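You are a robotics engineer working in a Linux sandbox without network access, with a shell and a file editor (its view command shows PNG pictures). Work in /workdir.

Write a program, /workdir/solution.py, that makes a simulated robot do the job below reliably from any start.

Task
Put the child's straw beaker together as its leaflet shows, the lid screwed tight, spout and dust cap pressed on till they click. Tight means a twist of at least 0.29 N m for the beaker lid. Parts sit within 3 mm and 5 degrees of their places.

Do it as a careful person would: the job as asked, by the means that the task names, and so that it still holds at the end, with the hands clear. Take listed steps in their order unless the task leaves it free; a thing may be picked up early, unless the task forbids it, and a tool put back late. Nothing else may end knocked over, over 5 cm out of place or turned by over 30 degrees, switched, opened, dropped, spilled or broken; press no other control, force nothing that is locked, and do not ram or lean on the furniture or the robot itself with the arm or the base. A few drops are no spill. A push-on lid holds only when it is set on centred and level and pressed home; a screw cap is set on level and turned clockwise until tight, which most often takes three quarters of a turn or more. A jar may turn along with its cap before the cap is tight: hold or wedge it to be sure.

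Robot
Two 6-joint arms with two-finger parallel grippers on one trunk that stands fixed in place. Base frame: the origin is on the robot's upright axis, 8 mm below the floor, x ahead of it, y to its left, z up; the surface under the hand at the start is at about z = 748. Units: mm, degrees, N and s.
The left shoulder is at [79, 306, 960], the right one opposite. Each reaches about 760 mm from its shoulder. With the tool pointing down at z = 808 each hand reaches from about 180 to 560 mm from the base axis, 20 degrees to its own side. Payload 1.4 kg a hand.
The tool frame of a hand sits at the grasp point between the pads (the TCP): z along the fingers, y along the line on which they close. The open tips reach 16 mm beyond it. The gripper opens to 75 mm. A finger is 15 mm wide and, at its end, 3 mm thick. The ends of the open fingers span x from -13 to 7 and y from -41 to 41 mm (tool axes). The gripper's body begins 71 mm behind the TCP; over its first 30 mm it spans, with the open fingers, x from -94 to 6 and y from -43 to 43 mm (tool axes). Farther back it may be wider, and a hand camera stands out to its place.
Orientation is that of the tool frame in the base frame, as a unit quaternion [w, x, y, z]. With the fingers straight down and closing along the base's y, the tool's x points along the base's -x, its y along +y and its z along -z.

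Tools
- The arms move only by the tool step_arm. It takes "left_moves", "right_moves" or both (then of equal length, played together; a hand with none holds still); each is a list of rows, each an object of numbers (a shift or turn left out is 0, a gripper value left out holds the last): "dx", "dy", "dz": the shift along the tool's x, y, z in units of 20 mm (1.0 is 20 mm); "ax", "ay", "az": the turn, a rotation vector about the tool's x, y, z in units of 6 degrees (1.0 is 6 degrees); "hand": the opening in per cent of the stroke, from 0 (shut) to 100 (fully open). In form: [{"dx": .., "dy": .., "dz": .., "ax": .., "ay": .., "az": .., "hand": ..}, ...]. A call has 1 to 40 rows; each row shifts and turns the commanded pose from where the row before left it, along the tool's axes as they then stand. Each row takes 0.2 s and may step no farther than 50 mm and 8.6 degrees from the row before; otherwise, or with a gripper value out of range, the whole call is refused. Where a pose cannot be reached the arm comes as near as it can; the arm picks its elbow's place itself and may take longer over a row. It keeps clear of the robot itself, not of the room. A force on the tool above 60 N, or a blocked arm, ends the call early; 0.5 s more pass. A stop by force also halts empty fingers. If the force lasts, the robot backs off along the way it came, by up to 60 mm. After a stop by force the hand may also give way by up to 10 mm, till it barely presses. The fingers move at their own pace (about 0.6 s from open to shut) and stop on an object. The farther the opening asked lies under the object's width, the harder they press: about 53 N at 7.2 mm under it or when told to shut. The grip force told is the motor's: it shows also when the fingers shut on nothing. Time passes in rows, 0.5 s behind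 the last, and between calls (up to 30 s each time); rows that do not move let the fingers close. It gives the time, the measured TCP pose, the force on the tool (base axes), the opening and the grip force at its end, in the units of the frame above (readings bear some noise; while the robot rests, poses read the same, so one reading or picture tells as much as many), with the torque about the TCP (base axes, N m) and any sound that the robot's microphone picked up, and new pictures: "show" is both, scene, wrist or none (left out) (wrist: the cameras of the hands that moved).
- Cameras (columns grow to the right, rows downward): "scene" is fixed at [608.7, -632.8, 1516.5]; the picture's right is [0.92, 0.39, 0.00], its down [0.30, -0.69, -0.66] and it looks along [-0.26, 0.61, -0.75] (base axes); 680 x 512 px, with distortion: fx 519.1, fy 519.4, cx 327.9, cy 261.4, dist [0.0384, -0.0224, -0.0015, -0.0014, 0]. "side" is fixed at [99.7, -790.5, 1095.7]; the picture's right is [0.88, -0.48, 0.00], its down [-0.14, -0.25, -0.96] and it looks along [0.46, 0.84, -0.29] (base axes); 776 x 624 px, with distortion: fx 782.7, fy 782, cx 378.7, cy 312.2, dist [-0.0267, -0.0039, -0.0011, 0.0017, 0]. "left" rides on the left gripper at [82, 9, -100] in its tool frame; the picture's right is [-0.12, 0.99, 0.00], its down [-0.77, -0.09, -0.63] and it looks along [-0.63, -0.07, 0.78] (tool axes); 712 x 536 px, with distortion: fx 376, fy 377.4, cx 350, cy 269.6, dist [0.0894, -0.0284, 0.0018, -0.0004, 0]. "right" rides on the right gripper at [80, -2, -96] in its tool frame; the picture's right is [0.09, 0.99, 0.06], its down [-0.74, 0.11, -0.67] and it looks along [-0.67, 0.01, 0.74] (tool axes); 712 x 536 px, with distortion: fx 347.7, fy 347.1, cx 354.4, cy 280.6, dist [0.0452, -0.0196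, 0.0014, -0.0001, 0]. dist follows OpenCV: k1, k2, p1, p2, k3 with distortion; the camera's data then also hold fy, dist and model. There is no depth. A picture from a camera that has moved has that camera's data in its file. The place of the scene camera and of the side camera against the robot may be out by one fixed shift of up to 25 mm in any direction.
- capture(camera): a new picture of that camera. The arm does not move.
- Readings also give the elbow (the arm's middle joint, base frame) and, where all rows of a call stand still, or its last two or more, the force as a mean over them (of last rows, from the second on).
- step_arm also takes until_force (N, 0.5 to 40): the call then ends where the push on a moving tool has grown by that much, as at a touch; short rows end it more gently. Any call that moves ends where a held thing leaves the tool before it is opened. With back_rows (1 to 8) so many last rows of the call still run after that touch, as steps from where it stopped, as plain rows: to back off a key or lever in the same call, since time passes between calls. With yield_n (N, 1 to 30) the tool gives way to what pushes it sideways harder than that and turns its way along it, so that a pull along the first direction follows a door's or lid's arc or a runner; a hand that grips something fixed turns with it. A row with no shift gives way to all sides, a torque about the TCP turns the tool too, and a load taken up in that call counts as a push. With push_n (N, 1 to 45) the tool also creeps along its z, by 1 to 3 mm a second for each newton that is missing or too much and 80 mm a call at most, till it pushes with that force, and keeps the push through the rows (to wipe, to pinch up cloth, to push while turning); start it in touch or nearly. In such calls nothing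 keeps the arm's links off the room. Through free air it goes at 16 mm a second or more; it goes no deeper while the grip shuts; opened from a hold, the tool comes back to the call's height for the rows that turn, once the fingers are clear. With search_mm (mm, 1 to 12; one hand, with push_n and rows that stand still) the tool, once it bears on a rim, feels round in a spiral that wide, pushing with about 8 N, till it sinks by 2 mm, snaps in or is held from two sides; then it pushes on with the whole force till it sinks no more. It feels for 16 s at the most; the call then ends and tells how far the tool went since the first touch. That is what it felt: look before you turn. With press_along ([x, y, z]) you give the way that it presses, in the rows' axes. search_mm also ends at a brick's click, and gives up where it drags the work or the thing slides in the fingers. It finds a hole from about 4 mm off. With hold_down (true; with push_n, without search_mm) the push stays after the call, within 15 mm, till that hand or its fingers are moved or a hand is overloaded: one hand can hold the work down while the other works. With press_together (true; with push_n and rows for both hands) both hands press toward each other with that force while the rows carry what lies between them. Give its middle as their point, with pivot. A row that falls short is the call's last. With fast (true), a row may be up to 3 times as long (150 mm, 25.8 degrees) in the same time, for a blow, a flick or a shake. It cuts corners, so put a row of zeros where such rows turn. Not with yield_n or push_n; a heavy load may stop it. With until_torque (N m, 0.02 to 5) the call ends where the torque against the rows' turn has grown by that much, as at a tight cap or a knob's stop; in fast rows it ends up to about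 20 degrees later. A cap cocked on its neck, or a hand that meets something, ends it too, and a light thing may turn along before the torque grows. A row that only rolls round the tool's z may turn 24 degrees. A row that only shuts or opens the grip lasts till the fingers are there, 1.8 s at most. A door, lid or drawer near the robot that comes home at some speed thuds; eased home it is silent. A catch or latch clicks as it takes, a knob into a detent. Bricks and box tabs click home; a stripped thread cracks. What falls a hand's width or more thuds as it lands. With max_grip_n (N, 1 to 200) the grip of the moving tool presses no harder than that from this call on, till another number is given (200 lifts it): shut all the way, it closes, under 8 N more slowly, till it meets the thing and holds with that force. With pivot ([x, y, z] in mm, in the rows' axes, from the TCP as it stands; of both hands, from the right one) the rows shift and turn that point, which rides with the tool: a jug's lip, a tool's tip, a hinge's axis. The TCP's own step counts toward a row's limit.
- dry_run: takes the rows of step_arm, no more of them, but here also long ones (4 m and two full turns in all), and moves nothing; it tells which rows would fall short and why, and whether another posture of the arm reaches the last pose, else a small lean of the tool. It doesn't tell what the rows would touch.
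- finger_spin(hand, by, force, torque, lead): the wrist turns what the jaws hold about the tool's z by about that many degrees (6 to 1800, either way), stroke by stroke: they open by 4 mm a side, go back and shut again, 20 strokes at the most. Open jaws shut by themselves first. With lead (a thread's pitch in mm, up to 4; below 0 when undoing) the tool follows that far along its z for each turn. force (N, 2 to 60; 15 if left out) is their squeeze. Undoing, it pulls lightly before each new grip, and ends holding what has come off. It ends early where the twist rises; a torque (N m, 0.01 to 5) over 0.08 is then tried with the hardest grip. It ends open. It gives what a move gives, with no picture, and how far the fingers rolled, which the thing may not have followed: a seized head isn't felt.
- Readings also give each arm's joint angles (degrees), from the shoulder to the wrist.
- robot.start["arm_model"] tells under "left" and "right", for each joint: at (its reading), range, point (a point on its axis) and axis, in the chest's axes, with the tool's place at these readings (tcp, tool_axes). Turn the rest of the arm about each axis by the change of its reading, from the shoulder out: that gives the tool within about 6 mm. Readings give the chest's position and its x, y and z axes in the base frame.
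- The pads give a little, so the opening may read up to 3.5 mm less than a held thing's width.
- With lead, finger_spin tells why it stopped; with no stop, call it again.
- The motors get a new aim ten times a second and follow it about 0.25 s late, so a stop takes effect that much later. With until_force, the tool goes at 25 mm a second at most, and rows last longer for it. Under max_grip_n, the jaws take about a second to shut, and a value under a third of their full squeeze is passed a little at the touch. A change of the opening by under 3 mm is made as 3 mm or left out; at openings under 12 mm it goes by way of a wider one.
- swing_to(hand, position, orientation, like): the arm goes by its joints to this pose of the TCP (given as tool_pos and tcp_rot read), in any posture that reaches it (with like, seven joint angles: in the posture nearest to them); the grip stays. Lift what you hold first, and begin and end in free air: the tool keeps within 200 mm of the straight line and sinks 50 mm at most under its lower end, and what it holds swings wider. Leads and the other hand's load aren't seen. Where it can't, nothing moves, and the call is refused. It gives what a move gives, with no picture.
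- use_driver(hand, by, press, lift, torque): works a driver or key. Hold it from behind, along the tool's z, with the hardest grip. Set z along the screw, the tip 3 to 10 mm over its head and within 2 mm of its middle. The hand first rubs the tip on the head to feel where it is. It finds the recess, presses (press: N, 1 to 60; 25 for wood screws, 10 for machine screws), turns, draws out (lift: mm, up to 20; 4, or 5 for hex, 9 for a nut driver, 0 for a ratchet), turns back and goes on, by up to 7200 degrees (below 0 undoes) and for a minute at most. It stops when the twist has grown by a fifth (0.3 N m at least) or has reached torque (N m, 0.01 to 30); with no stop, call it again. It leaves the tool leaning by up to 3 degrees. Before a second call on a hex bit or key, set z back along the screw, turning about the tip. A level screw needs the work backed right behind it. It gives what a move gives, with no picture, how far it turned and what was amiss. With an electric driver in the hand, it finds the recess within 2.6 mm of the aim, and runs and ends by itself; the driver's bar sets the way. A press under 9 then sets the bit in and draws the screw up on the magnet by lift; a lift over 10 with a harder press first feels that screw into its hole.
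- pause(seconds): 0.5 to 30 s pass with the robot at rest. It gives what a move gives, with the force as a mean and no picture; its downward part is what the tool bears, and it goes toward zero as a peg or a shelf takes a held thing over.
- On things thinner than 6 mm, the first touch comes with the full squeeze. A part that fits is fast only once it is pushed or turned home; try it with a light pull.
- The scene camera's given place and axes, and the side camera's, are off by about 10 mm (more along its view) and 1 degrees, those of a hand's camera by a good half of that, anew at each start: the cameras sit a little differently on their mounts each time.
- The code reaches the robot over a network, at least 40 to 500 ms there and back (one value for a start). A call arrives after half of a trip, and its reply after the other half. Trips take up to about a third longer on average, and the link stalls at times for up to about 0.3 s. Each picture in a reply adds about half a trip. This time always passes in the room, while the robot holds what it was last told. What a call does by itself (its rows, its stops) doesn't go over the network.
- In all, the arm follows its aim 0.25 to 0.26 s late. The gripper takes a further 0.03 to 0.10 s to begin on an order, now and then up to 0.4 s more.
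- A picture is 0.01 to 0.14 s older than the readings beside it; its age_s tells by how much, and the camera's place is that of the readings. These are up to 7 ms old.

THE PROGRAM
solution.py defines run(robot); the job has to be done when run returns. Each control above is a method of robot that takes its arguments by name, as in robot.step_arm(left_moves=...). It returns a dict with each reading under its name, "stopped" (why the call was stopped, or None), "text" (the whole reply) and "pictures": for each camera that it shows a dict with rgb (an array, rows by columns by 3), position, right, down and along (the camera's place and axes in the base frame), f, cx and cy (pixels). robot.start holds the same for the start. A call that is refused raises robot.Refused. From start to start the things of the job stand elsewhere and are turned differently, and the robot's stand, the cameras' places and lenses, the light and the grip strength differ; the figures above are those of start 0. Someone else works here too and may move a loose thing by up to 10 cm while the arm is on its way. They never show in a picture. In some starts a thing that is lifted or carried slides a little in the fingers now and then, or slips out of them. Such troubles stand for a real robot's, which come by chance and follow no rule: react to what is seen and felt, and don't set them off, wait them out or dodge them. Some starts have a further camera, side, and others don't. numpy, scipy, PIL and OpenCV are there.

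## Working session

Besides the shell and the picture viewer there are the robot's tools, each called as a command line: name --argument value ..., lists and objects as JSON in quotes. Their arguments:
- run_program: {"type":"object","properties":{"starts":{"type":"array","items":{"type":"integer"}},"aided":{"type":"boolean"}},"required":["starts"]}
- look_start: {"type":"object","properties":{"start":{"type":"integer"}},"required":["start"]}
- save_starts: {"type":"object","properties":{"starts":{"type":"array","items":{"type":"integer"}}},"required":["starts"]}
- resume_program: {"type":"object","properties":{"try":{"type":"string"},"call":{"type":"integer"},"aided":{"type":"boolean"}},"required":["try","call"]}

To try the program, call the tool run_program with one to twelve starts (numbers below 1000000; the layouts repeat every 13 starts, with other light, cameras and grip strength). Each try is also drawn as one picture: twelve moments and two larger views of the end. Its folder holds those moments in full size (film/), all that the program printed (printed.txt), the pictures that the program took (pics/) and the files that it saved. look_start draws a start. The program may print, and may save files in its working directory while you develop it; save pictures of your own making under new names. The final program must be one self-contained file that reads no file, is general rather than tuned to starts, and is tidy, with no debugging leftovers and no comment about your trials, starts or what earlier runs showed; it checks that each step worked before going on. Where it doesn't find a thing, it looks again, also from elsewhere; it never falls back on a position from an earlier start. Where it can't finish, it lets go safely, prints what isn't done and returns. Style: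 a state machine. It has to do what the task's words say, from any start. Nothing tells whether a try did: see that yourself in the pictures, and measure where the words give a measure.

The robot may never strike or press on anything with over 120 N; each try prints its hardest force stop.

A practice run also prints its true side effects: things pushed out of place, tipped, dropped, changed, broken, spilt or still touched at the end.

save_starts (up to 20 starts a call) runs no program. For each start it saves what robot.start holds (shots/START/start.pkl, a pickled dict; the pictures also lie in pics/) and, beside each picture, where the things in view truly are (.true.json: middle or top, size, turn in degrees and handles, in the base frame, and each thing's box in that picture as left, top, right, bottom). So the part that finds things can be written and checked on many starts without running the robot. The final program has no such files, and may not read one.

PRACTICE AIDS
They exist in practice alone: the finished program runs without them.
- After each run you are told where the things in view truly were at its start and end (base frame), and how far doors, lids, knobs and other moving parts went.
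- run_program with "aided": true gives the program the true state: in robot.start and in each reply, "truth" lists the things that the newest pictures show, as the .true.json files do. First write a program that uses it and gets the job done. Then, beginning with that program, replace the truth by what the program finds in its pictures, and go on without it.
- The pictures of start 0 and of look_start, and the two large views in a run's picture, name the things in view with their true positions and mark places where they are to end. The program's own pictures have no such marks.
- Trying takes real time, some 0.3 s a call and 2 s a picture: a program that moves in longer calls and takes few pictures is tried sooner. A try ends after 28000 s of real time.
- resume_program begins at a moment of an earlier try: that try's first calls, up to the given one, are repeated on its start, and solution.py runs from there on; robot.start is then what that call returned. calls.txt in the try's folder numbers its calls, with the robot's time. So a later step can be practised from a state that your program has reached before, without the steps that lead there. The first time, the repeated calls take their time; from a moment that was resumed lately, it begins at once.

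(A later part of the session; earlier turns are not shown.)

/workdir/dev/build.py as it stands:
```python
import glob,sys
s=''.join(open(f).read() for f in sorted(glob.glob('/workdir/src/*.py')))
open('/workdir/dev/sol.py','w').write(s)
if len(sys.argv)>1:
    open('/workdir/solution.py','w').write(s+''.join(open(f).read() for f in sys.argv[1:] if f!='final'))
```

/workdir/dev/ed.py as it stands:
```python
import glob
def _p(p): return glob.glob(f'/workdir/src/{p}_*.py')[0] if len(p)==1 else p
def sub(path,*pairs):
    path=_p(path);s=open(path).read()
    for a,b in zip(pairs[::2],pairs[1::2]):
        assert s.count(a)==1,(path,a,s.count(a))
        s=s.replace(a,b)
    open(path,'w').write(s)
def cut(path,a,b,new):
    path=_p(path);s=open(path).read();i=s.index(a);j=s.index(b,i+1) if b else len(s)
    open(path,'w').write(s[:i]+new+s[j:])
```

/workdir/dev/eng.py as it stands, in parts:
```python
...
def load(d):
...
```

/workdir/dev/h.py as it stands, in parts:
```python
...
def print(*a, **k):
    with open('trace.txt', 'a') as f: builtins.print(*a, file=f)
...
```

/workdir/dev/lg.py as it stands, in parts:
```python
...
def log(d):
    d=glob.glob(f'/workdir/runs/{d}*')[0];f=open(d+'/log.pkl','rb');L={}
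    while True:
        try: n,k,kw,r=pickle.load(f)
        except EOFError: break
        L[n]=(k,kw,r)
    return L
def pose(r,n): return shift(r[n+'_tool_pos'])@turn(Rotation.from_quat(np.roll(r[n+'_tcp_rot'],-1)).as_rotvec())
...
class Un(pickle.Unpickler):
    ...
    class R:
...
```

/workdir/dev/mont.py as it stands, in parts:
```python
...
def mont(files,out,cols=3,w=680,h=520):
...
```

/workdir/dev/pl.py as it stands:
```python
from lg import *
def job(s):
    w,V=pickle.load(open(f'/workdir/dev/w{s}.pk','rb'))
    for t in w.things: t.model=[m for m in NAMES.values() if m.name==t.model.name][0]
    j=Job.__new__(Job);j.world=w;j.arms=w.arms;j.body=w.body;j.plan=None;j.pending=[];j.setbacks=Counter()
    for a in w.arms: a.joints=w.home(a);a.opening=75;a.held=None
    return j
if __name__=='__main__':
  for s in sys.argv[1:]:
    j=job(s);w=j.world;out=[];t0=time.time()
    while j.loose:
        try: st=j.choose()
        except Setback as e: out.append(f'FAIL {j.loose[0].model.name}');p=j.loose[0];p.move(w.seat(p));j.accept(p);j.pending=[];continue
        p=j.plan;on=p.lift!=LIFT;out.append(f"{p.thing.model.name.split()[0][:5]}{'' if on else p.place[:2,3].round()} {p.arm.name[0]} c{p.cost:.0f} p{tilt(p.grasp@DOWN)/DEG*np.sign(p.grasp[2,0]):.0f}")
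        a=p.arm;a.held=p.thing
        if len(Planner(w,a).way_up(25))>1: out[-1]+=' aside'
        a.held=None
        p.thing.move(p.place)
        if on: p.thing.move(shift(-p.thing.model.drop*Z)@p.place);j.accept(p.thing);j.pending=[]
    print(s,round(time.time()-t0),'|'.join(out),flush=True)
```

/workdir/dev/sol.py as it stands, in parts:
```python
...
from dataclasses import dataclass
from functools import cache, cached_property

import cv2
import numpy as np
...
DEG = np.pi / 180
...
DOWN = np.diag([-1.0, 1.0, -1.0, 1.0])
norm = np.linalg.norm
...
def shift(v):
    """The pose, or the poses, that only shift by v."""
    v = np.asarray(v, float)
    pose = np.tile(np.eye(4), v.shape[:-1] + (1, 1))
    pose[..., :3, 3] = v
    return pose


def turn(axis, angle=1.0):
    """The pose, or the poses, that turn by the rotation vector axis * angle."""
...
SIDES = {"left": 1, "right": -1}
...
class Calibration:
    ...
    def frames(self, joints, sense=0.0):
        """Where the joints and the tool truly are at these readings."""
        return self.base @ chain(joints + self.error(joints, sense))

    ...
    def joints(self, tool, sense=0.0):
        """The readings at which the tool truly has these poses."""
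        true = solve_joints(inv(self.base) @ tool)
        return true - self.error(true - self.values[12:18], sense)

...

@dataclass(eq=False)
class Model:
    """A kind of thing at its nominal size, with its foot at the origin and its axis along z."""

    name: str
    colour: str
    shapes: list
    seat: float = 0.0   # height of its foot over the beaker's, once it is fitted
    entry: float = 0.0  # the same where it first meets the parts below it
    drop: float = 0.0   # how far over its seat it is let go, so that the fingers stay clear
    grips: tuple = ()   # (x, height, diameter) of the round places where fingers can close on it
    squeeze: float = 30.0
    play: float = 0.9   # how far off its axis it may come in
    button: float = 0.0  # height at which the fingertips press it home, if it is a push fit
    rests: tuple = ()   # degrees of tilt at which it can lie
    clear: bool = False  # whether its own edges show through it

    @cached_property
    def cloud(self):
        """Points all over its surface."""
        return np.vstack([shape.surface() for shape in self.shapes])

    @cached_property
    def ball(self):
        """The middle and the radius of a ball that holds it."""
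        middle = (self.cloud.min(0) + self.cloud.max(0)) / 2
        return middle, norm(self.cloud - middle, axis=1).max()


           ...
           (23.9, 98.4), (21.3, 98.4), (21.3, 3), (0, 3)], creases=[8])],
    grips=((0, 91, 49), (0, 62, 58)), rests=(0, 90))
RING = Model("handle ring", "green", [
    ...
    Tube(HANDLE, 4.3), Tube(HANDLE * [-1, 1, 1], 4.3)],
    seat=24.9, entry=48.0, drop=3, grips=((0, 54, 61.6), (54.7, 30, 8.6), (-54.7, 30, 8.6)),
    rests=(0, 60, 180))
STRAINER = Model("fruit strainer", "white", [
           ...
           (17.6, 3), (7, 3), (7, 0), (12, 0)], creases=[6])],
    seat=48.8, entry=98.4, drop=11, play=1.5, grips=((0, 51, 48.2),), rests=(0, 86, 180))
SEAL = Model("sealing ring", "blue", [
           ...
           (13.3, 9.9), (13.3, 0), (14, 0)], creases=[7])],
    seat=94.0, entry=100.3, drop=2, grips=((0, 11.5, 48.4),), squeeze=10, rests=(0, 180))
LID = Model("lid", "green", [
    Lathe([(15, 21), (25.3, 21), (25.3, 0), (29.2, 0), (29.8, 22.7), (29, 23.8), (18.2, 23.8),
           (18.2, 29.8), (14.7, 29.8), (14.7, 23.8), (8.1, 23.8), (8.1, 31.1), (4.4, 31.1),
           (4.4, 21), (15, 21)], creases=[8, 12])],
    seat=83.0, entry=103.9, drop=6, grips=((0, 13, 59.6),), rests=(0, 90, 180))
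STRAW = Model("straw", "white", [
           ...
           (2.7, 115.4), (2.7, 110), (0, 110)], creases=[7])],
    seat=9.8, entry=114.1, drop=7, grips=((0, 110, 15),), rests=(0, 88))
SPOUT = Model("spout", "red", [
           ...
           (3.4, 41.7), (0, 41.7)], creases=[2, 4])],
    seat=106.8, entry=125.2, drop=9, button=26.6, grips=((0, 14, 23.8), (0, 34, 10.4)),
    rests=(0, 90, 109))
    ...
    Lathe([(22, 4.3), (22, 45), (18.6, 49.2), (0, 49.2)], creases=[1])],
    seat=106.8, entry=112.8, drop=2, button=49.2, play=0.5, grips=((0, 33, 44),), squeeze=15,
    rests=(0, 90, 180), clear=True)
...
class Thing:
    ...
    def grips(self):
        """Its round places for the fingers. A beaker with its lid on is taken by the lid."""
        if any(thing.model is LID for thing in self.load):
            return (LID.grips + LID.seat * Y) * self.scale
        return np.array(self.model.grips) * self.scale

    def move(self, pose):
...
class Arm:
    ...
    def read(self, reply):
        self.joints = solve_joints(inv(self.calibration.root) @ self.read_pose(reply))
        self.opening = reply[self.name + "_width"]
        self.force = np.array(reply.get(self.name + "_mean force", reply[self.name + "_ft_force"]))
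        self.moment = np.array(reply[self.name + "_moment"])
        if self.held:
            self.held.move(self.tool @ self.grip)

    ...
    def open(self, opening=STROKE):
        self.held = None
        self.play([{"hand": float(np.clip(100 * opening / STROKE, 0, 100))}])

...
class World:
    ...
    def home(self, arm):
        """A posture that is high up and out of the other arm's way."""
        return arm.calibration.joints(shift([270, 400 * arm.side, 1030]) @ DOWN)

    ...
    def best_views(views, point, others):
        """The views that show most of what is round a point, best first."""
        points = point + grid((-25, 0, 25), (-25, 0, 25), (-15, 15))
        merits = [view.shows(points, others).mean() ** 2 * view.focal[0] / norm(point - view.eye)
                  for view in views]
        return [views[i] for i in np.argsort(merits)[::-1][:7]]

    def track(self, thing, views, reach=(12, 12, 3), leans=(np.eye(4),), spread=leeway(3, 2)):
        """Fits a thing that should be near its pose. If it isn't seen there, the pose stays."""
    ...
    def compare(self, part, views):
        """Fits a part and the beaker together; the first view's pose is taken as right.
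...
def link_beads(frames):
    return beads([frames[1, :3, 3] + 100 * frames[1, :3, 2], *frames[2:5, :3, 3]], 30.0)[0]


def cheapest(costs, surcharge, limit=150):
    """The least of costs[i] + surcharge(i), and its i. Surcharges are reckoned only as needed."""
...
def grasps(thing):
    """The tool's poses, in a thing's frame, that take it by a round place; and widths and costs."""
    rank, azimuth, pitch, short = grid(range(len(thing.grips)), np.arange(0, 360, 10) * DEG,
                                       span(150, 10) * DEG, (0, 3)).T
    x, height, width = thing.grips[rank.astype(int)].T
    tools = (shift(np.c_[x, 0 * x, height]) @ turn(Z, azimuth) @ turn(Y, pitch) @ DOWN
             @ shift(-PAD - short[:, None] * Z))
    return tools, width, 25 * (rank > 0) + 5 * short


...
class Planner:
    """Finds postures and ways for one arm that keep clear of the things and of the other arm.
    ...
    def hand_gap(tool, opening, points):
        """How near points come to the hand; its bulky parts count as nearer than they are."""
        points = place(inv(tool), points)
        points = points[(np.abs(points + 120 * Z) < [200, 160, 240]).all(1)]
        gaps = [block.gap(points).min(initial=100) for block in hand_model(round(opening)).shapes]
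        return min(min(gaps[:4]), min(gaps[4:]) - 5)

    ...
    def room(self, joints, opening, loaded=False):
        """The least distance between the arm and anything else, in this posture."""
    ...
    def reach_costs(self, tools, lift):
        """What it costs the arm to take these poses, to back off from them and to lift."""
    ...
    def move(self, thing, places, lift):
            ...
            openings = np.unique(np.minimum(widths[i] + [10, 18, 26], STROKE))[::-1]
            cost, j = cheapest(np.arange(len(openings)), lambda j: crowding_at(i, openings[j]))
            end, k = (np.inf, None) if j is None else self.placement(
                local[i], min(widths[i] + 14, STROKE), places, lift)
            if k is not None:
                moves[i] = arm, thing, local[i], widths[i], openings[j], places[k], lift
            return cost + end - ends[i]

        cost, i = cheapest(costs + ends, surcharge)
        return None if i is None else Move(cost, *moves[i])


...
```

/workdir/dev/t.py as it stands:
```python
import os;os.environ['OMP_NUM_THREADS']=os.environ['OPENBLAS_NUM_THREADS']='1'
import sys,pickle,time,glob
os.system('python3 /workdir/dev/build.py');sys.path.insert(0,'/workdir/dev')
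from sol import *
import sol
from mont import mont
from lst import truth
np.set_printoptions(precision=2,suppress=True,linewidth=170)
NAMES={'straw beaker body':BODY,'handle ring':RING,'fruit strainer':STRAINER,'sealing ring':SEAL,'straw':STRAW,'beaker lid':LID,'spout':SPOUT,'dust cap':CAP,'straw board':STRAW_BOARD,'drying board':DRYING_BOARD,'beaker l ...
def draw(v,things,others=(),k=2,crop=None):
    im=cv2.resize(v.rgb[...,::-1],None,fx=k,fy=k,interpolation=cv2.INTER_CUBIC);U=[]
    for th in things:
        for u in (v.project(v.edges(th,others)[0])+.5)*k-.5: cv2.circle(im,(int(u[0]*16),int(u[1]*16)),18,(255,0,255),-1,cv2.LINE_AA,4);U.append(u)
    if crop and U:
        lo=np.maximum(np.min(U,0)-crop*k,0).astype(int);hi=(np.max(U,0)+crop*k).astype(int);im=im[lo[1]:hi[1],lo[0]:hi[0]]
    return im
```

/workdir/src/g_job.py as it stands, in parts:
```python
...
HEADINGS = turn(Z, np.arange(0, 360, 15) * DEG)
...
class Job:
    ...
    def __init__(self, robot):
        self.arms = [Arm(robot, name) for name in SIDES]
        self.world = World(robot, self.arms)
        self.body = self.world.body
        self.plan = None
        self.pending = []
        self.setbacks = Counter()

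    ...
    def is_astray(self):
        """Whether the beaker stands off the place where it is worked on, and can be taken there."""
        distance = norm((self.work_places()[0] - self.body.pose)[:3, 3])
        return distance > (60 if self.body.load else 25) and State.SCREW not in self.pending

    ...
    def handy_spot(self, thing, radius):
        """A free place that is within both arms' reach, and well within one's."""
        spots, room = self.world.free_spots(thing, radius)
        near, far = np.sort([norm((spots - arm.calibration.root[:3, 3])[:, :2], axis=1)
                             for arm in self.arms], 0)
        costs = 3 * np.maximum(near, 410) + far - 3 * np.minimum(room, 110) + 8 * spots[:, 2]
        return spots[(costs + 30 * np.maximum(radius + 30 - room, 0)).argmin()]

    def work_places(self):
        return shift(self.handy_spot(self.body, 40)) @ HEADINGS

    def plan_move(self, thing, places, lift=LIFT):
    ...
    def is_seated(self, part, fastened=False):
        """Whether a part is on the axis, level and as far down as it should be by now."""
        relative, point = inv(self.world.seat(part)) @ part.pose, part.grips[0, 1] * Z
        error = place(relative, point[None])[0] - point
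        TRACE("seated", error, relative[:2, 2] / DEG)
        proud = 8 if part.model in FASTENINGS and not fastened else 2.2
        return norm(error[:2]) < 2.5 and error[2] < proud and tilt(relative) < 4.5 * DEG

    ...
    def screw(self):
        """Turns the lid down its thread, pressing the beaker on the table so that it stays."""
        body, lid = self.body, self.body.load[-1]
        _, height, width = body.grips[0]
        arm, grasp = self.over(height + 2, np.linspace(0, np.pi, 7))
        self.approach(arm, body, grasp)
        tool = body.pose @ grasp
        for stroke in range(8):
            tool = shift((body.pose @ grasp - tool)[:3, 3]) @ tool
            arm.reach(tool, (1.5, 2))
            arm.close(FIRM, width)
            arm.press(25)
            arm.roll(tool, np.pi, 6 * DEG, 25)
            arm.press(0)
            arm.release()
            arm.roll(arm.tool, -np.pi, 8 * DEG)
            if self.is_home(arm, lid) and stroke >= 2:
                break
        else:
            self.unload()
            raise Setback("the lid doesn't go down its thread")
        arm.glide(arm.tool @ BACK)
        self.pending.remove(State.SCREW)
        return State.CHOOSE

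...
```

```bash
cd /workdir/dev && cat > x.py <<'E'
from pl import *
for s,k,ai in ((4,1,0),(0,7,1)):
    j=job(s);w=j.world;p=w.parts[k];a=j.arms[ai];print([(t.model.name[:6],t.pose[:2,3].round()) for t in w.things])
    P=Planner(w,a,[p],w.home(j.arms[1-ai]));loc,wd,c=grasps(p);T=p.pose@loc;r=P.reach_costs(T,25);R=[]
    for i in np.nonzero(np.isfinite(r))[0]:
        q=a.calibration.joints(T[i]);o=min(75,wd[i]+10);R.append((min(P.room(q,o),P.hand_gap(T[i],o,p.points)),i,q,P.room(q,o)))
    R.sort(key=lambda x:-x[0]);print(len(R))
    for m,i,q,ro in R[:10]: print(round(m,1),round(ro,1),round(r[i]+c[i]),wd[i].round(),(q/DEG).round(),T[i][:3,3].round(),T[i][:3,2],T[i][:3,1],int((r+c<r[i]+c[i]).sum()))
E
python3 x.py; ls /workdir/shots/4/pics
```

```text
[('drying', array([598., 130.])), ('straw ', array([ 455., -370.])), ('leafle', array([ 819., -161.])), ('beaker', array([ 515., -121.])), ('handle', array([714., 143.])), ('fruit ', array([639., 197.])), ('sealin', array([531.,  87.])), ('lid', array([ 557., -372.])), ('straw', array([ 471., -437.])), ('spout', array([ 484., -373.])), ('dust c', array([ 352., -313.]))]
47
0.4 0.4 46 58.0 [-21.  75.  42.  12.  37. -27.] [705. 140. 806.] [ 0.8   0.33 -0.5 ] [-0.38  0.92  0.  ] 29
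-0.7 -0.4 36 58.0 [-11.  72.  42.  17. -12.  10.] [707. 147. 807.] [ 0.68 -0.35 -0.64] [ 0.46  0.89 -0.  ] 15
-0.7 -0.7 31 58.0 [-21.  76.  40.  12.  37. -27.] [708. 141. 804.] [ 0.8   0.33 -0.5 ] [-0.38  0.92  0.  ] 11
-1.2 -1.2 40 58.0 [ -9.  77.  31.  25. -21.  18.] [707. 148. 807.] [ 0.61 -0.46 -0.64] [ 0.61  0.79 -0.  ] 17
-1.5 0.2 57 8.0 [ -4.  82.  27.  26. -24.  22.] [716. 198. 783.] [ 0.61 -0.46 -0.64] [ 0.61  0.79 -0.  ] 34
-1.5 5.3 21 58.0 [-15.  72.  43.  15.   6.  -6.] [708. 144. 805.] [ 0.76 -0.1  -0.64] [0.13 0.99 0.  ] 1
-1.5 1.3 65 8.0 [ -4.  80.  30.  24. -25.  22.] [714. 199. 785.] [ 0.61 -0.46 -0.64] [ 0.61  0.79 -0.  ] 44
-1.6 7.7 36 58.0 [-15.  71.  45.  14.   6.  -6.] [706. 144. 807.] [ 0.76 -0.1  -0.64] [0.13 0.99 0.  ] 14
-1.6 2.4 36 58.0 [-13.  71.  45.  13.  -3.   2.] [706. 146. 807.] [ 0.73 -0.23 -0.64] [0.3  0.95 0.  ] 13
-1.6 13.4 36 58.0 [-17.  73.  40.  18.  15. -14.] [706. 143. 807.] [ 0.76  0.04 -0.64] [-0.05  1.    0.  ] 16
[('drying', array([536., 151.])), ('straw ', array([ 434., -346.])), ('leafle', array([ 753., -221.])), ('beaker', array([ 475., -131.])), ('handle', array([659., 186.])), ('fruit ', array([488., 271.])), ('sealin', array([473.,  98.])), ('lid', array([ 544., -372.])), ('straw', array([ 496., -409.])), ('spout', array([ 351., -338.])), ('dust c', array([ 275., -330.]))]
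431
5.0 5.9 29 43.0 [-35.  41. 117.  52.  24.  29.] [ 277. -337.  792.] [-0.21  0.61 -0.77] [0.95 0.33 0.  ] 363
5.0 5.1 29 43.0 [ 23.  38. 125.  45. -26. -39.] [ 277. -323.  792.] [-0.23 -0.6  -0.77] [-0.93  0.36 -0.  ] 366
4.9 4.9 14 43.0 [ 23.  38. 125.  44. -26. -40.] [ 276. -325.  789.] [-0.23 -0.6  -0.77] [-0.93  0.36 -0.  ] 160
4.8 4.8 14 43.0 [-34.  41. 118.  51.  24.  29.] [ 276. -335.  789.] [-0.21  0.61 -0.77] [0.95 0.33 0.  ] 156
4.1 4.1 15 43.0 [ 27.  35. 131.  38. -29. -46.] [ 276. -325.  789.] [-0.12 -0.63 -0.77] [-0.98  0.19 -0.  ] 163
4.1 4.1 29 43.0 [-31.  44. 113.  56.  21.  23.] [ 278. -336.  792.] [-0.31  0.56 -0.77] [0.87 0.48 0.  ] 361
4.1 4.1 14 43.0 [-30.  44. 113.  56.  21.  23.] [ 277. -334.  789.] [-0.31  0.56 -0.77] [0.87 0.48 0.  ] 153
4.1 4.1 29 43.0 [ 19.  40. 119.  50. -23. -34.] [ 278. -324.  792.] [-0.33 -0.55 -0.77] [-0.86  0.51 -0.  ] 364
3.6 3.6 24 43.0 [ 20.  28. 131.  38. -21. -46.] [ 277. -325.  793.] [-0.18 -0.47 -0.87] [-0.93  0.36 -0.  ] 322
3.6 3.6 9 43.0 [ 20.  29. 132.  37. -21. -46.] [ 276. -326.  790.] [-0.18 -0.47 -0.87] [-0.93  0.36 -0.  ] 122
000_left.json
000_left.png
000_left.true.json
000_right.json
000_right.png
000_right.true.json
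000_scene.json
000_scene.png
000_scene.true.json
000_side.json
000_side.png
000_side.true.json
```

```bash
cd /workdir/dev && cat > x.py <<'E'
from pl import *
j=job(0);w=j.world;p=w.parts[7];a=j.arms[1]
P=Planner(w,a,[p]+w.parts,w.home(j.arms[0]));loc,wd,c=grasps(p);T=p.pose@loc;r=P.reach_costs(T,25)
for i in np.argsort(r+c)[:100:10]:
    q=a.calibration.joints(T[i]);F=a.calibration.frames(q);print((q/DEG).round(),round(P.hand_gap(T[i],53,P.things),1),round(P.hand_gap(T[i],53,P.robot)-45,1),round(P.tree.query(link_beads(F))[0].min()-65,1))
w,V=pickle.load(open('w4.pk','rb'));p=job(4).world.parts[1]
mont([draw(v,[p],k=3,crop=70) for v in w.best_views(V,p.middle,[])[:3]],'/tmp/m.png',3,480,480)
E
python3 x.py
```

```text
[ -9.  12. 139.  25.   1.   1.] 33.3 -44.7 102.8
[-17.  10. 143.  24.   1.  43.] 17.2 -20.2 83.2
[ -4.  21. 130.  35.  -1. -14.] 23.1 -30.0 99.5
[  1.  20. 133.  33.  -3. -28.] 18.9 -30.4 100.5
[-22.  17. 136.  31.   8.  38.] 16.5 -17.7 93.1
[ -5.   3. 149.  19.  10. -55.] 16.1 -33.8 73.5
[-30.   6. 151.  21.  11.  80.] 16.6 -25.4 37.6
[-13.  31. 121.  45.   4.   7.] 25.7 -21.1 91.2
[-28.  24. 132.  36.  15.  40.] 15.7 -2.5 90.9
[ 20.  14. 146.  24. -17. -69.] 15.8 -3.9 55.9
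```

View /tmp/m.png

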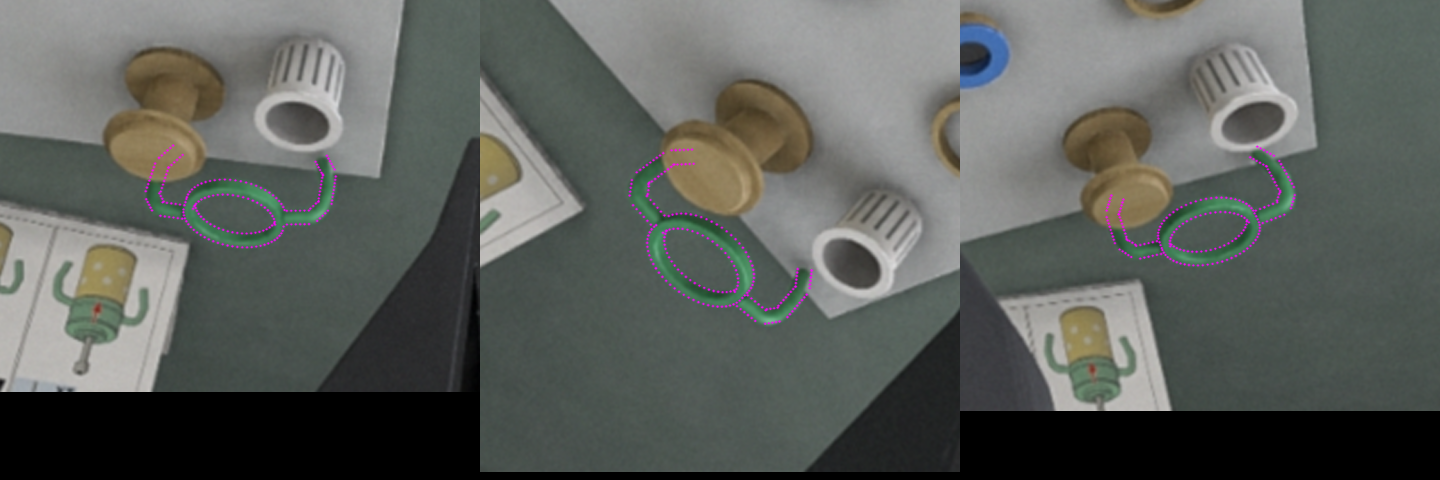

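```bash
cd /workdir/dev && python3 - <<'E'
from ed import *
sub('b','''@dataclass(eq=False)
class Model:''','''class Grip(NamedTuple):
    """A round place where fingers can close on a thing; its axis leans from z toward x."""

    height: float
    width: float
    x: float = 0.0
    lean: float = 0.0


@dataclass(eq=False)
class Model:''','''    grips: tuple = ()   # (x, height, diameter) of the round places where fingers can close on it
''','''    grips: tuple = ()   # the first is preferred
''','grips=((0, 91, 49), (0, 62, 58))','grips=(Grip(91, 49), Grip(62, 58))',
'''drop=3, grips=((0, 54, 61.6), (54.7, 30, 8.6), (-54.7, 30, 8.6)),
    rests=(0, 60, 180))''','''drop=3, rests=(0, 60, 180),
    grips=(Grip(54, 61.6), Grip(30, 8.6, 54.7), Grip(30, 8.6, -54.7),
           Grip(53, 8.6, 43, 95 * DEG), Grip(53, 8.6, -43, -95 * DEG)))''',
'((0, 51, 48.2),)','(Grip(51, 48.2),)','((0, 11.5, 48.4),)','(Grip(11.5, 48.4),)','((0, 13, 59.6),)','(Grip(13, 59.6),)','((0, 110, 15),)','(Grip(110, 15),)','((0, 14, 23.8), (0, 34, 10.4))','(Grip(14, 23.8), Grip(34, 10.4))','((0, 33, 44),)','(Grip(33, 44),)',
'''        if any(thing.model is LID for thing in self.load):
            return (LID.grips + LID.seat * Y) * self.scale
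        return np.array(self.model.grips) * self.scale
''','''        model, rise = (LID, LID.seat) if LID in [t.model for t in self.load] else (self.model, 0)
        return [Grip(*self.scale * np.array([height + rise, width, x]), lean)
                for height, width, x, lean in model.grips]
''')
sub('a','from functools import cache, cached_property\n','from functools import cache, cached_property\nfrom typing import NamedTuple\n')
sub('f','''    x, height, width = thing.grips[rank.astype(int)].T
    tools = (shift(np.c_[x, 0 * x, height]) @ turn(Z, azimuth) @ turn(Y, pitch) @ DOWN
             @ shift(''','''    height, width, x, lean = np.array(thing.grips)[rank.astype(int)].T
    tools = (shift(np.c_[x, 0 * x, height]) @ turn(Y, lean) @ turn(Z, azimuth) @ turn(Y, pitch)
             @ DOWN @ shift(''','cheapest(costs + ends, surcharge)','cheapest(costs + ends, surcharge, 600)')
s=open('../src/g_job.py').read().replace('_, height, width = body.grips[0]','height, width, *_ = body.grips[0]').replace('part.grips[0, 1] * Z','part.grips[0].height * Z');open('../src/g_job.py','w').write(s)
sub('g','''        distance = norm((self.work_places()[0] - self.body.pose)[:3, 3])
''','''        if self.work_spot is None:
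            self.work_places()
        distance = norm(self.work_spot - self.body.pose[:3, 3])
''','''        return shift(self.handy_spot(self.body, 40)) @ HEADINGS
''','''        self.work_spot = self.handy_spot(self.body, 40)
        return shift(self.work_spot) @ HEADINGS
''','        self.plan = None\n','        self.plan = self.work_spot = None\n')
sub('pl.py','j.plan=None','j.plan=j.work_spot=None')
E
(python3 pl.py 0 5 > /tmp/a.txt 2>&1 & sleep 2; python3 pl.py 4 7 14 > /tmp/b.txt 2>&1; wait); cat /tmp/a.txt /tmp/b.txt
```

```text
0 45 beake[396. -64.] r c2 p0|handl l c32 p-40|fruit l c15 p-20|seali l c15 p-20|lid r c15 p0|straw r c20 p-10 aside|spout r c79 p-60|dust r c43 p30
5 28 beake[428.  16.] l c12 p-20|handl l c74 p40|fruit l c14 p-20|seali l c9 p-10|lid r c14 p0|straw r c38 p-30|spout r c74 p50|dust r c7 p-20
4 35 beake[ 428. -120.] r c3 p0|handl l c96 p-40|fruit l c23 p-30|seali l c26 p-30|lid r c18 p0|straw r c19 p10 aside|spout r c89 p-80|dust r c2 p0
7 34 beake[364.  40.] l c3 p0|handl l c62 p-50 aside|fruit l c9 p0|seali l c6 p0|lid r c40 p-30|straw r c30 p-20 aside|spout r c81 p-80|dust r c3 p-10
14 29 beake[356.  16.] l c12 p-20|handl l c61 p-40 aside|fruit l c9 p0|seali l c8 p0|lid r c10 p0|straw r c28 p-20|spout r c84 p-80|dust r c2 p-10
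```

```bash
cd /workdir && echo '{"setbacks":2}' > dev/cfg.json; python3 dev/build.py dev/h.py; python3 -m pyflakes solution.py 2>&1 | head
```

```text
python3.13: No module named pyflakes
```

run_program --starts '[0,3,4,7]' --aided true

```text
start 0: the program ran to its end; ended at 600 s after 242 calls; force stops 0; side effects: none; picture: runs/023_start0/film.png
truly, at the start (base frame, mm): straw beaker body middle [475.0, -127.0, 796.0], turned 126.0 degrees; handle ring middle [657.0, 189.0, 780.0], turned -46.0 degrees; fruit strainer middle [485.0, 274.0, 781.0], turned -95.0 degrees; sealing ring middle [471.0, 101.0, 769.0], turned 69.0 degrees; straw middle [499.0, -405.0, 812.0], turned -123.0 degrees; beaker lid middle [545.0, -368.0, 772.0], turned 174.0 degrees; spout middle [363.0, -318.0, 768.0], turned -29.0 degrees; dust cap middle [276.0, -328.0, 772.0], turned 77.0 degrees; straw board middle [436.0, -343.0, 772.0], turned -100.0 degrees; drying board middle [534.0, 155.0, 782.0], turned -95.0 degrees
truly, at the end (base frame, mm): straw beaker body middle [390.0, -62.0, 796.0], turned 139.0 degrees; handle ring middle [390.0, -62.0, 802.0], turned -76.0 degrees; fruit strainer middle [390.0, -62.0, 821.0], turned -140.0 degrees; sealing ring middle [389.0, -61.0, 845.0], turned 7.0 degrees; straw middle [499.0, -405.0, 812.0], turned -123.0 degrees; beaker lid middle [545.0, -368.0, 772.0], turned 174.0 degrees; spout middle [363.0, -318.0, 768.0], turned -29.0 degrees; dust cap middle [276.0, -328.0, 772.0], turned 77.0 degrees; straw board middle [436.0, -343.0, 772.0], turned -100.0 degrees; drying board middle [534.0, 155.0, 782.0], turned -95.0 degrees
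SETBACK 185 PICK (3): the left arm stopped: out of reach
SETBACK 214 SURVEY (3): the left arm stopped: out of reach
SETBACK 242 SURVEY (3): the left arm stopped: out of reach
END 242 cpu=141 ["the lid isn't fitted"]

start 3: the program ran to its end; ended at 427 s after 193 calls; force stops 0; side effects: none; picture: runs/023_start3/film.png
truly, at the start (base frame, mm): straw beaker body middle [489.0, -75.0, 781.0], turned -26.0 degrees; handle ring middle [586.0, 256.0, 769.0], turned -165.0 degrees; fruit strainer middle [498.0, 370.0, 755.0], turned 146.0 degrees; sealing ring middle [433.0, 144.0, 755.0], turned -70.0 degrees; straw middle [534.0, -358.0, 797.0], turned -160.0 degrees; beaker lid middle [346.0, -265.0, 757.0], turned 71.0 degrees; spout middle [600.0, -254.0, 746.0], turned -141.0 degrees; dust cap middle [578.0, -302.0, 766.0], turned -96.0 degrees; straw board middle [481.0, -335.0, 758.0], turned -77.0 degrees; drying board middle [503.0, 185.0, 767.0], turned -104.0 degrees
truly, at the end (base frame, mm): straw beaker body middle [384.0, -56.0, 781.0], turned -24.0 degrees; handle ring middle [384.0, -56.0, 787.0], turned 149.0 degrees; fruit strainer middle [498.0, 370.0, 755.0], turned 146.0 degrees; sealing ring middle [433.0, 144.0, 755.0], turned -70.0 degrees; straw middle [534.0, -358.0, 797.0], turned -160.0 degrees; beaker lid middle [346.0, -265.0, 757.0], turned 71.0 degrees; spout middle [600.0, -254.0, 746.0], turned -141.0 degrees; dust cap middle [578.0, -302.0, 766.0], turned -96.0 degrees; straw board middle [481.0, -335.0, 758.0], turned -77.0 degrees; drying board middle [503.0, 185.0, 767.0], turned -104.0 degrees
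SETBACK 129 PICK (1): the right arm stopped: out of reach
SETBACK 188 SURVEY (1): the right arm stopped: out of reach
SETBACK 193 RECOVER (1): the right arm stopped: out of reach
END 193 cpu=104 ["the fruit strainer isn't fitted"]

start 4: the program crashed; ended at 891 s after 377 calls; force stops 0; side effects: straw cup seal is still touched; picture: runs/023_start4/film.png
truly, at the start (base frame, mm): straw beaker body middle [520.0, -122.0, 787.0], turned 117.0 degrees; handle ring middle [718.0, 142.0, 775.0], turned -97.0 degrees; fruit strainer middle [644.0, 196.0, 773.0], turned 91.0 degrees; sealing ring middle [535.0, 86.0, 761.0], turned 52.0 degrees; straw middle [476.0, -437.0, 802.0], turned 78.0 degrees; beaker lid middle [561.0, -372.0, 764.0], turned 90.0 degrees; spout middle [487.0, -355.0, 759.0], turned 130.0 degrees; dust cap middle [358.0, -314.0, 772.0], turned -15.0 degrees; straw board middle [460.0, -371.0, 764.0], turned -114.0 degrees
truly, at the end (base frame, mm): straw beaker body middle [430.0, -124.0, 787.0], turned -154.0 degrees; handle ring middle [430.0, -124.0, 793.0], turned -156.0 degrees; fruit strainer middle [430.0, -123.0, 811.0], turned 60.0 degrees; sealing ring middle [272.0, 400.0, 1015.0], turned 62.0 degrees; straw middle [476.0, -437.0, 802.0], turned 78.0 degrees; beaker lid middle [561.0, -372.0, 764.0], turned 90.0 degrees; spout middle [487.0, -355.0, 759.0], turned 130.0 degrees; dust cap middle [358.0, -314.0, 772.0], turned -15.0 degrees; straw board middle [460.0, -371.0, 764.0], turned -114.0 degrees
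  ^^^^
ValueError: not enough values to unpack (expected 2, got 0)

During handling of the above exception, another exception occurred:

Traceback (most recent call last):
  File "solution.py", line 2336, in run
    loop(state)
    ~~~~^^^^^^^
  File "solution.py", line 2342, in loop
    try: state = getattr(JOB, state.name.lower())()
                 ~~~~~~~~~~~~~~~~~~~~~~~~~~~~~~~~^^
  File "solution.py", line 1986, in set_on
    self.travel(arm, above)
    ~~~~~~~~~~~^^^^^^^^^^^^
  File "solution.py", line 1774, in travel
    for stop in Planner(self.world, arm).route(joints):
                ~~~~~~~~~~~~~~~~~~~~~~~~~~~~~~^^^^^^^^
  File "solution.py", line 1613, in route
    if all(is_free(*leg, wanted) for leg in zip(stops, stops[1:])):
       ~~~^^^^^^^^^^^^^^^^^^^^^^^^^^^^^^^^^^^^^^^^^^^^^^^^^^^^^^^^
  File "solution.py", line 1613, in <genexpr>
    if all(is_free(*leg, wanted) for leg in zip(stops, stops[1:])):
           ~~~~~~~^^^^^^^^^^^^^^
  File "solution.py", line 1609, in <lambda>
    is_free = cache(lambda *leg: self.is_free(np.array(leg[0]), np.array(leg[1]), leg[2]))
                                 ~~~~~~~~~~~~^^^^^^^^^^^^^^^^^^^^^^^^^^^^^^^^^^^^^^^^^^^^
  File "solution.py", line 1594, in is_free
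    rooms = [self.room(joints, self.arm.opening, True) for joints in (start, end)]
             ~~~~~~~~~^^^^^^^^^^^^^^^^^^^^^^^^^^^^^^^^
  File "solution.py", line 1588, in room
    rooms.append(self.load_room(self.arm.held, tool @ self.arm.grip))
                 ~~~~~~~~~~~~~~^^^^^^^^^^^^^^^^^^^^^^^^^^^^^^^^^^^^^
  File "solution.py", line 1574, in load_room
    points = place(pose @ inv(thing.pose), thing.points[::7])
                          ~~~^^^^^^^^^^^^
numpy.linalg.LinAlgError: 0-dimensional array given. Array must be at least two-dimensional

start 7: the program ran to its end; ended at 286 s after 134 calls; force stops 0; side effects: none; picture: runs/023_start7/film.png
truly, at the start (base frame, mm): straw beaker body middle [471.0, 115.0, 791.0], turned -128.0 degrees; handle ring middle [525.0, 363.0, 767.0], turned -177.0 degrees; fruit strainer middle [446.0, 455.0, 776.0], turned 40.0 degrees; sealing ring middle [376.0, 287.0, 764.0], turned -136.0 degrees; straw middle [565.0, -189.0, 807.0], turned 160.0 degrees; beaker lid middle [591.0, -44.0, 767.0], turned -160.0 degrees; spout middle [516.0, -143.0, 763.0], turned -50.0 degrees; dust cap middle [491.0, -251.0, 775.0], turned 176.0 degrees; drying board middle [439.0, 342.0, 777.0], turned -94.0 degrees; straw board middle [489.0, -135.0, 767.0], turned -90.0 degrees
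truly, at the end (base frame, mm): straw beaker body middle [359.0, 41.0, 791.0], turned -71.0 degrees; handle ring middle [525.0, 363.0, 767.0], turned -177.0 degrees; fruit strainer middle [446.0, 455.0, 776.0], turned 40.0 degrees; sealing ring middle [376.0, 287.0, 764.0], turned -136.0 degrees; straw middle [565.0, -189.0, 807.0], turned 160.0 degrees; beaker lid middle [591.0, -44.0, 767.0], turned -160.0 degrees; spout middle [516.0, -143.0, 763.0], turned -50.0 degrees; dust cap middle [491.0, -251.0, 775.0], turned 176.0 degrees; drying board middle [439.0, 342.0, 777.0], turned -94.0 degrees; straw board middle [489.0, -135.0, 767.0], turned -90.0 degrees
SETBACK 76 CHOOSE (0): the handle ring isn't found
SETBACK 106 SURVEY (0): the left arm stopped: out of reach
SETBACK 134 SURVEY (0): the left arm stopped: out of reach
END 134 cpu=87 ["the handle ring isn't fitted"]
```

```bash
cd /workdir/runs && for s in 0 3 4 7; do ls -l --time-style=+%T 023_start$s/ck000* 023_start$s/trace.txt 023_start$s/film.png $(ls 023_start$s/pics/*.png | sed -n '5p;$p') | awk '{printf "%s %s  ", $6, $7}'; echo; done; grep -v "track\|compare" 023_start0/trace.txt | cut -c1-150; cd ../dev; python3 -c "
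from lg import *
for d,ns in (('023_start0',(185,214)),('023_start3',(129,188,193))):
  L=log(d)
  for n in ns:
    k,kw,r=L[n];a=[x for x in SIDES if x+'_moves' in kw][0];print(d,n,len(kw[a+'_moves']),(joints(r,a)/DEG).round(),[l for l in r['text'].split('\n') if 'reach' in l])"
```

```text
10:45:11 023_start0/ck000_SURVEY.pk  00:00:00 023_start0/film.png  00:00:00 023_start0/pics/001_left.png  00:00:00 023_start0/pics/283_left.png  10:56:21 023_start0/trace.txt  
10:45:11 023_start3/ck000_SURVEY.pk  00:00:00 023_start3/film.png  00:00:00 023_start3/pics/001_left.png  00:00:00 023_start3/pics/222_right.png  10:53:25 023_start3/trace.txt  
10:45:06 023_start4/ck000_SURVEY.pk  00:00:00 023_start4/film.png  00:00:00 023_start4/pics/001_left.png  00:00:00 023_start4/pics/424_side.png  11:03:23 023_start4/trace.txt  
10:45:06 023_start7/ck000_SURVEY.pk  00:00:00 023_start7/film.png  00:00:00 023_start7/pics/001_left.png  00:00:00 023_start7/pics/162_left.png  10:51:03 023_start7/trace.txt  
== 0 t=0 cpu=1 SURVEY
    found beaker body 0.83 (array([ 474.9, -130.6,  750.6]), 0)
    found handle ring 0.76 (array([659.3, 186.2, 753.5]), 5)
    found sealing ring 0.83 (array([473.1,  98.5, 766.8]), 1)
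    found lid 0.76 (array([ 543.9, -372.4,  758.6]), 0)
    found spout 0.82 (array([ 351.6, -338.5,  770.5]), 90)
    found dust cap 0.61 (array([ 274.6, -330. ,  751. ]), 0)
    found fruit strainer 0.73 (array([487.6, 271.8, 759. ]), 1)
    found straw 0.76 (array([ 496.3, -409. ,  758.5]), 0)
== 58 t=113 cpu=87 CHOOSE
== 58 t=113 cpu=88 PICK beaker body right cost 2 pitch 0 open 74 [23. 53. 59. 65.  2.  3.]
    64 grasp [ 0.8 -0.1  1.   0.1  0.4  0. ]
    65 width 45.8 47.72
== 67 t=165 cpu=89 PUT_DOWN
== 75 t=181 cpu=90 CHOOSE
== 75 t=181 cpu=94 PICK handle ring left cost 32 pitch 40 open 75 [-12.  66.  46.  34.   1.   7.]
    83 grasp [-0.6  0.3 -0.2  0.  -0.2  0.3]
    84 width 59.5 59.99
== 86 t=215 cpu=96 SET_ON
    91 relative [-0.5  0.5 65.4] [-0.1 -0.1]
    91 miss [21.7 57.4]
    98 relative [ 0.9 -2.   7.2] [-0.2  1. ]
    98 miss [0.1 0.7]
    101 relative [-0.7  0.9 -6.4] [ 0.7 -0.2]
== 106 t=265 cpu=100 CHECK
    108 seated [-0.3  0.5  0.4] [ 0.  -0.1]
== 108 t=265 cpu=101 CHOOSE
== 108 t=265 cpu=103 PICK fruit strainer left cost 14 pitch 20 open 73 [-4. 36. 96. 31.  3. -1.]
    116 grasp [ 0.3 -1.6 -0.6  0.3 -0.2 -0.2]
    117 width 46.1 46.94
== 119 t=297 cpu=104 SET_ON
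    124 relative [-0.9  2.6 18.1] [ 0.2 -0.2]
    124 miss [ 6.7 10.1]
    129 relative [ 0.6 -1.9  6.7] [-0.5  1. ]
    129 miss [0.7 1.4]
    132 relative [-0.1 -0.1 -4.2] [-0.1  0.1]
== 137 t=344 cpu=111 CHECK
    139 seated [ 0.1 -0.7  0.3] [ 0.7 -0.5]
== 139 t=344 cpu=113 CHOOSE
== 139 t=344 cpu=118 PICK sealing ring left cost 15 pitch 20 open 73 [-27.  47.  84.  36.  13. -33.]
    149 grasp [-0.9 -0.3 -0.9  0.1 -0.1 -0.2]
    150 width 46.7 47.13
== 152 t=387 cpu=120 SET_ON
    157 relative [-0.1  0.5 25.9] [-0.1 -0.2]
    157 miss [ 6.  17.9]
    161 relative [ 1.  -0.5  8. ] [-0.5  0.5]
    161 miss [0.9 0. ]
    164 relative [ 0.6  0.2 -0.2] [ 0.8 -1.8]
    167 relative [ 1.2 -0.8  0. ] [ 0.7 -1.6]
    170 relative [ 2.7 -2.5  9.9] [-0.1 -0.5]
    170 miss [1.6 1.9]
    174 relative [ 0.8 -1.   7.9] [-0.5  0.7]
    174 miss [0.4 0.1]
    177 relative [-0.5  0.8 -3.2] [ 0.4 -0.4]
== 181 t=453 cpu=135 CHECK
    183 seated [-0.3  0.6  0.3] [ 0.4 -0.2]
== 183 t=453 cpu=137 CHOOSE
== 183 t=453 cpu=140 PICK lid right cost 14 pitch 0 open 75 [-9. 70. 41. 66.  1.  7.]
   ! 185 {'left hand out of reach, approached as far as the arm can': 'row 3 (row 3: joint 4 at its end (1 is at the shoulder); short by 5.0 mm and 2.
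SETBACK 185 PICK (3): the left arm stopped: out of reach
== 185 t=467 cpu=140 RECOVER
== 189 t=476 cpu=140 SURVEY
   ! 214 {'left hand out of reach, approached as far as the arm can': 'row 4 (row 4: joint 4 at its end (1 is at the shoulder); short by 9.0 mm and 1.
SETBACK 214 SURVEY (3): the left arm stopped: out of reach
== 214 t=536 cpu=141 RECOVER
== 217 t=541 cpu=141 SURVEY
   ! 242 {'left hand out of reach, approached as far as the arm can': 'row 4 (row 4: joint 4 at its end (1 is at the shoulder); short by 7.0 mm and 2.
SETBACK 242 SURVEY (3): the left arm stopped: out of reach
END 242 cpu=141 ["the lid isn't fitted"]
023_start0 185 7 [20.  3. 92. 87.  3. 21.] ['left hand out of reach, approached as far as the arm can: row 3 (row 3: joint 4 at its end (1 is at the shoulder); short by 5.0 mm and 2.0 degrees)']
023_start0 214 10 [16.  4. 89. 87.  2. 18.] ['left hand out of reach, approached as far as the arm can: row 4 (row 4: joint 4 at its end (1 is at the shoulder); short by 9.0 mm and 1.0 degrees)']
023_start3 129 7 [-22.   3.  91.  87.   2. -17.] ['right hand out of reach, approached as far as the arm can: row 3 (row 3: joint 4 at its end (1 is at the shoulder); short by 3.0 mm and 1.0 degrees)']
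023_start3 188 12 [-14.   4.  88.  87.   1.  -9.] ['right hand out of reach, approached as far as the arm can: row 5 (row 5: joint 4 at its end (1 is at the shoulder); short by 11.0 mm and 1.0 degrees)']
023_start3 193 7 [-22.   3.  91.  87.   2. -18.] ['right hand out of reach, approached as far as the arm can: row 2 (row 2: joint 4 at its end (1 is at the shoulder); short by 4.0 mm and 1.0 degrees)']
```

```bash
cd /workdir/runs && cat > ../dev/tr.sh <<'E'
#!/bin/bash
# tr.sh run from to : compact trace
f=$(ls -d /workdir/runs/$1*|head -1)/trace.txt
awk -v a=${2:-0} -v b=${3:-99999} '{for(i=1;i<=2;i++) if($i ~ /^[0-9]+$/){n=$i;break}} n>=a && n<=b' $f | grep -Ev "${4:-track.* 0\.[6-9][0-9] \[|compare.* 0\.[6-9][0-9] 0\.[6-9][0-9]| miss |CHOOSE$}" | sed -E 's/ +/ /g; s/\[ /[/g; s/t=[0-9]+ cpu=[0-9]+ //; s/relative/rel/; s/array//; s/beaker //' | cut -c1-170 | awk '/^==|^SETB/{printf "\n"} {printf "%s;", $0} END{print ""}'
E
chmod +x ../dev/tr.sh; ../dev/tr.sh 023_start4 75; ../dev/tr.sh 023_start7 0 76;  ../dev/tr.sh 023_start3 60 129
```

```text
== 77 PICK handle ring left cost 96 pitch 40 open 34 [-8. 69. 49. 22. 7. -95.]; 88 grasp [1.5 -1.5 -0.2 -0.1 0.1 -0.1]; 89 width 7.4 8.03;
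== 91 SET_ON; 97 rel [5.3 1.9 62.6] [0.1 -0.2]; 106 rel [-2.5 -0.4 9.3] [0.1 0.2]; 110 rel [-1.8 -1.8 7.4] [0.4 0.6]; 113 rel [0.1 0.7 -3. ] [0.1 0.1];
== 118 CHECK; 120 seated [0.3 0.7 0.8] [-0.3 0.4];
== 120 PICK fruit strainer left cost 22 pitch 30 open 71 [-10. 66. 46. 39. 0. -3.]; 131 grasp [0.3 -0.8 -1.1 -0. 0. -0.3]; 132 width 43.5 44.99;
== 134 SET_ON; 140 rel [4.3 4.4 12.5] [-1.3 -0.7]; 144 rel [-1.1 -2.9 7.4] [0.5 0.6]; 147 rel [-1.4 -0. 5.8] [0.5 0.4]; 150 rel [0.6 1.2 -4.6] [-0.6 -0.1];
== 155 CHECK; 157 seated [1.5 1.3 0.4] [0.4 -0.5];
== 157 PICK sealing ring left cost 25 pitch 30 open 71 [-25. 51. 81. 21. 8. -18.]; 168 grasp [0.6 -0.6 -0.3 0.2 0.1 0.1]; 169 width 44.8 45.17;
== 171 SET_ON; 177 rel [1.4 2. 27.7] [0.1 -0.2]; 186 rel [-1.4 -1.3 7.9] [0.4 0.5]; 189 rel [0.1 0. 0.8] [-0.4 -0.2]; 192 rel [-0.5 -0.4 0.4] [-0.3 -0.2]; 195 rel [-2. -1.8 7.2] [0.4 0.4]; 198 rel [-2. -0. 6.5] [0.4 0.3]; 203 rel [0.2 -2. 8.5] [0.7 0.5]; 214 rel [-1.3 -1.7 10.1] [0.7 0.4]; 217 rel [-0.3 -1. 0.4] [0.5 0.7]; 220 rel [-1. -1.8 0.6] [0.7 0.9]; 223 rel [-3.6 -3.7 10. ] [2.1 1.7]; 237 rel [0.3 0.2 7.8] [0.4 0.7]; 245 rel [-2.6 -0. 8.9] [0.7 0.5]; 253 rel [-1.1 -1.7 8.5] [0.9 0.4]; 256 rel [-0.3 -1.4 1.1] [0.7 1. ]; 259 rel [-0.7 -1.9 0.2] [0.8 1.2]; 262 rel [-2.1 -3.2 6.8] [1.5 1.8]; 276 rel [-0.1 -2.2 7.8] [0.7 0.5]; 283 rel [-1.8 -1. 7.6] [0.8 0.7]; 286 rel [-0.6 -0.3 0.6] [0.1 0. ]; 289 rel [-1.2 -1. 0.3] [0.1 0.1]; 292 rel [-1.9 -2. 5.2] [0.5 0.6]; 297 rel [-1.8 0.7 6.9] [0.3 0.3]; 300 rel [-0.9 -1.4 8.3] [0.6 0.8]; 303 rel [-0.6 -1.1 0.3] [0.4 0.4]; 306 rel [-1.7 -2.3 0.3] [0.4 0.5]; 309 rel [-2.1 -3. 9.3] [1.1 1.4]; 323 rel [-0.5 -1.9 7.6] [0.4 0.3]; 329 rel [-1.7 -0.9 11.3] [0.5 0.7]; 332 rel [-0.8 0.1 0.4] [0. 0.2]; 335 rel [-1.4 -0.3 0.5] [0.2 0.3]; 338 rel [-2. -1.2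 7.6] [0.6 0.9];
SETBACK 338 SET_ON (2): the sealing ring doesn't go on;
== 338 RECOVER;
== 346 SURVEY; found body 0.52 (([425.1, -122. , 743. ]), 1); found lid 0.82 (([556.1, -370.5, 750.7]), 0); found spout 0.81 (([484.1, -371.4, 767.4]), 109); found dust cap 0.62 (([352.8, -312. , 750.6]), 1); found straw 0.78 (([470.5, -435.2, 750.6]), 0);
== 375 SET_ON;

== 0 SURVEY; found body 0.83 (([473.3, 116.4, 744.6]), 0); found handle ring 0.35 None; found sealing ring 0.81 (([379.3, 288.6, 760.7]), 0); found lid 0.82 (([593.7, -43. , 752.3]), 0); found spout 0.85 (([505. , -126.1, 764.2]), 91); found dust cap 0.67 (([493. , -249.9, 751.4]), 0); found fruit strainer 0.68 (([448.2, 456.1, 752.3]), 1); found straw 0.77 (([566. , -188. , 752.3]), 0);
== 58 PICK body left cost 3 pitch 0 open 74 [-29. 48. 68. 66. -1. 72.]; 65 grasp [0.7 -0.3 -0.2 0.2 0.2 -0.1]; 66 width 46.5 47.92;
== 68 PUT_DOWN;
SETBACK 76 CHOOSE (0): the handle ring isn't found;
== 76 RECOVER;
 69 grasp [-0.1 0.8 1. -0.1 0.1 0.1]; 70 width 45.9 46.87;
== 72 PUT_DOWN;
== 80 PICK handle ring left cost 11 pitch 20 open 75 [-5. 55. 64. 39. 1. -1.]; 90 grasp [-1.5 0.8 0.1 0. -0. -0.1]; 91 width 57.5 58.92;
== 93 SET_ON; 99 rel [-0.6 5.1 66.7] [0.4 0.1]; 103 rel [0.8 -0.6 7.7] [-0.5 0.1]; 108 compare handle ring 0.59 0.72 ; 108 rel [2.5 -1.7 6.8] [-0.9 0.5]; 117 rel [1.7 -1.9 6.3] [-0.5 0.6]; 120 rel [-0.4 1.4 -2.8] [0.9 -2.2];
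== 125 CHECK; 127 seated [-0.8 0.3 1.3] [-0.2 0.7];
== 127 PICK fruit strainer left cost 56 pitch 70 open 72 [22. 64. 61. 60. -15. -50.]; ! 129 {'right hand out of reach, approached as far as the arm can': 'row 3 (row 3: joint 4 at its end (1 is at the shoulder); short by 3.0 mm and 1.0 degrees)'};
SETBACK 129 PICK (1): the right arm stopped: out of reach;
== 129 RECOVER;
```

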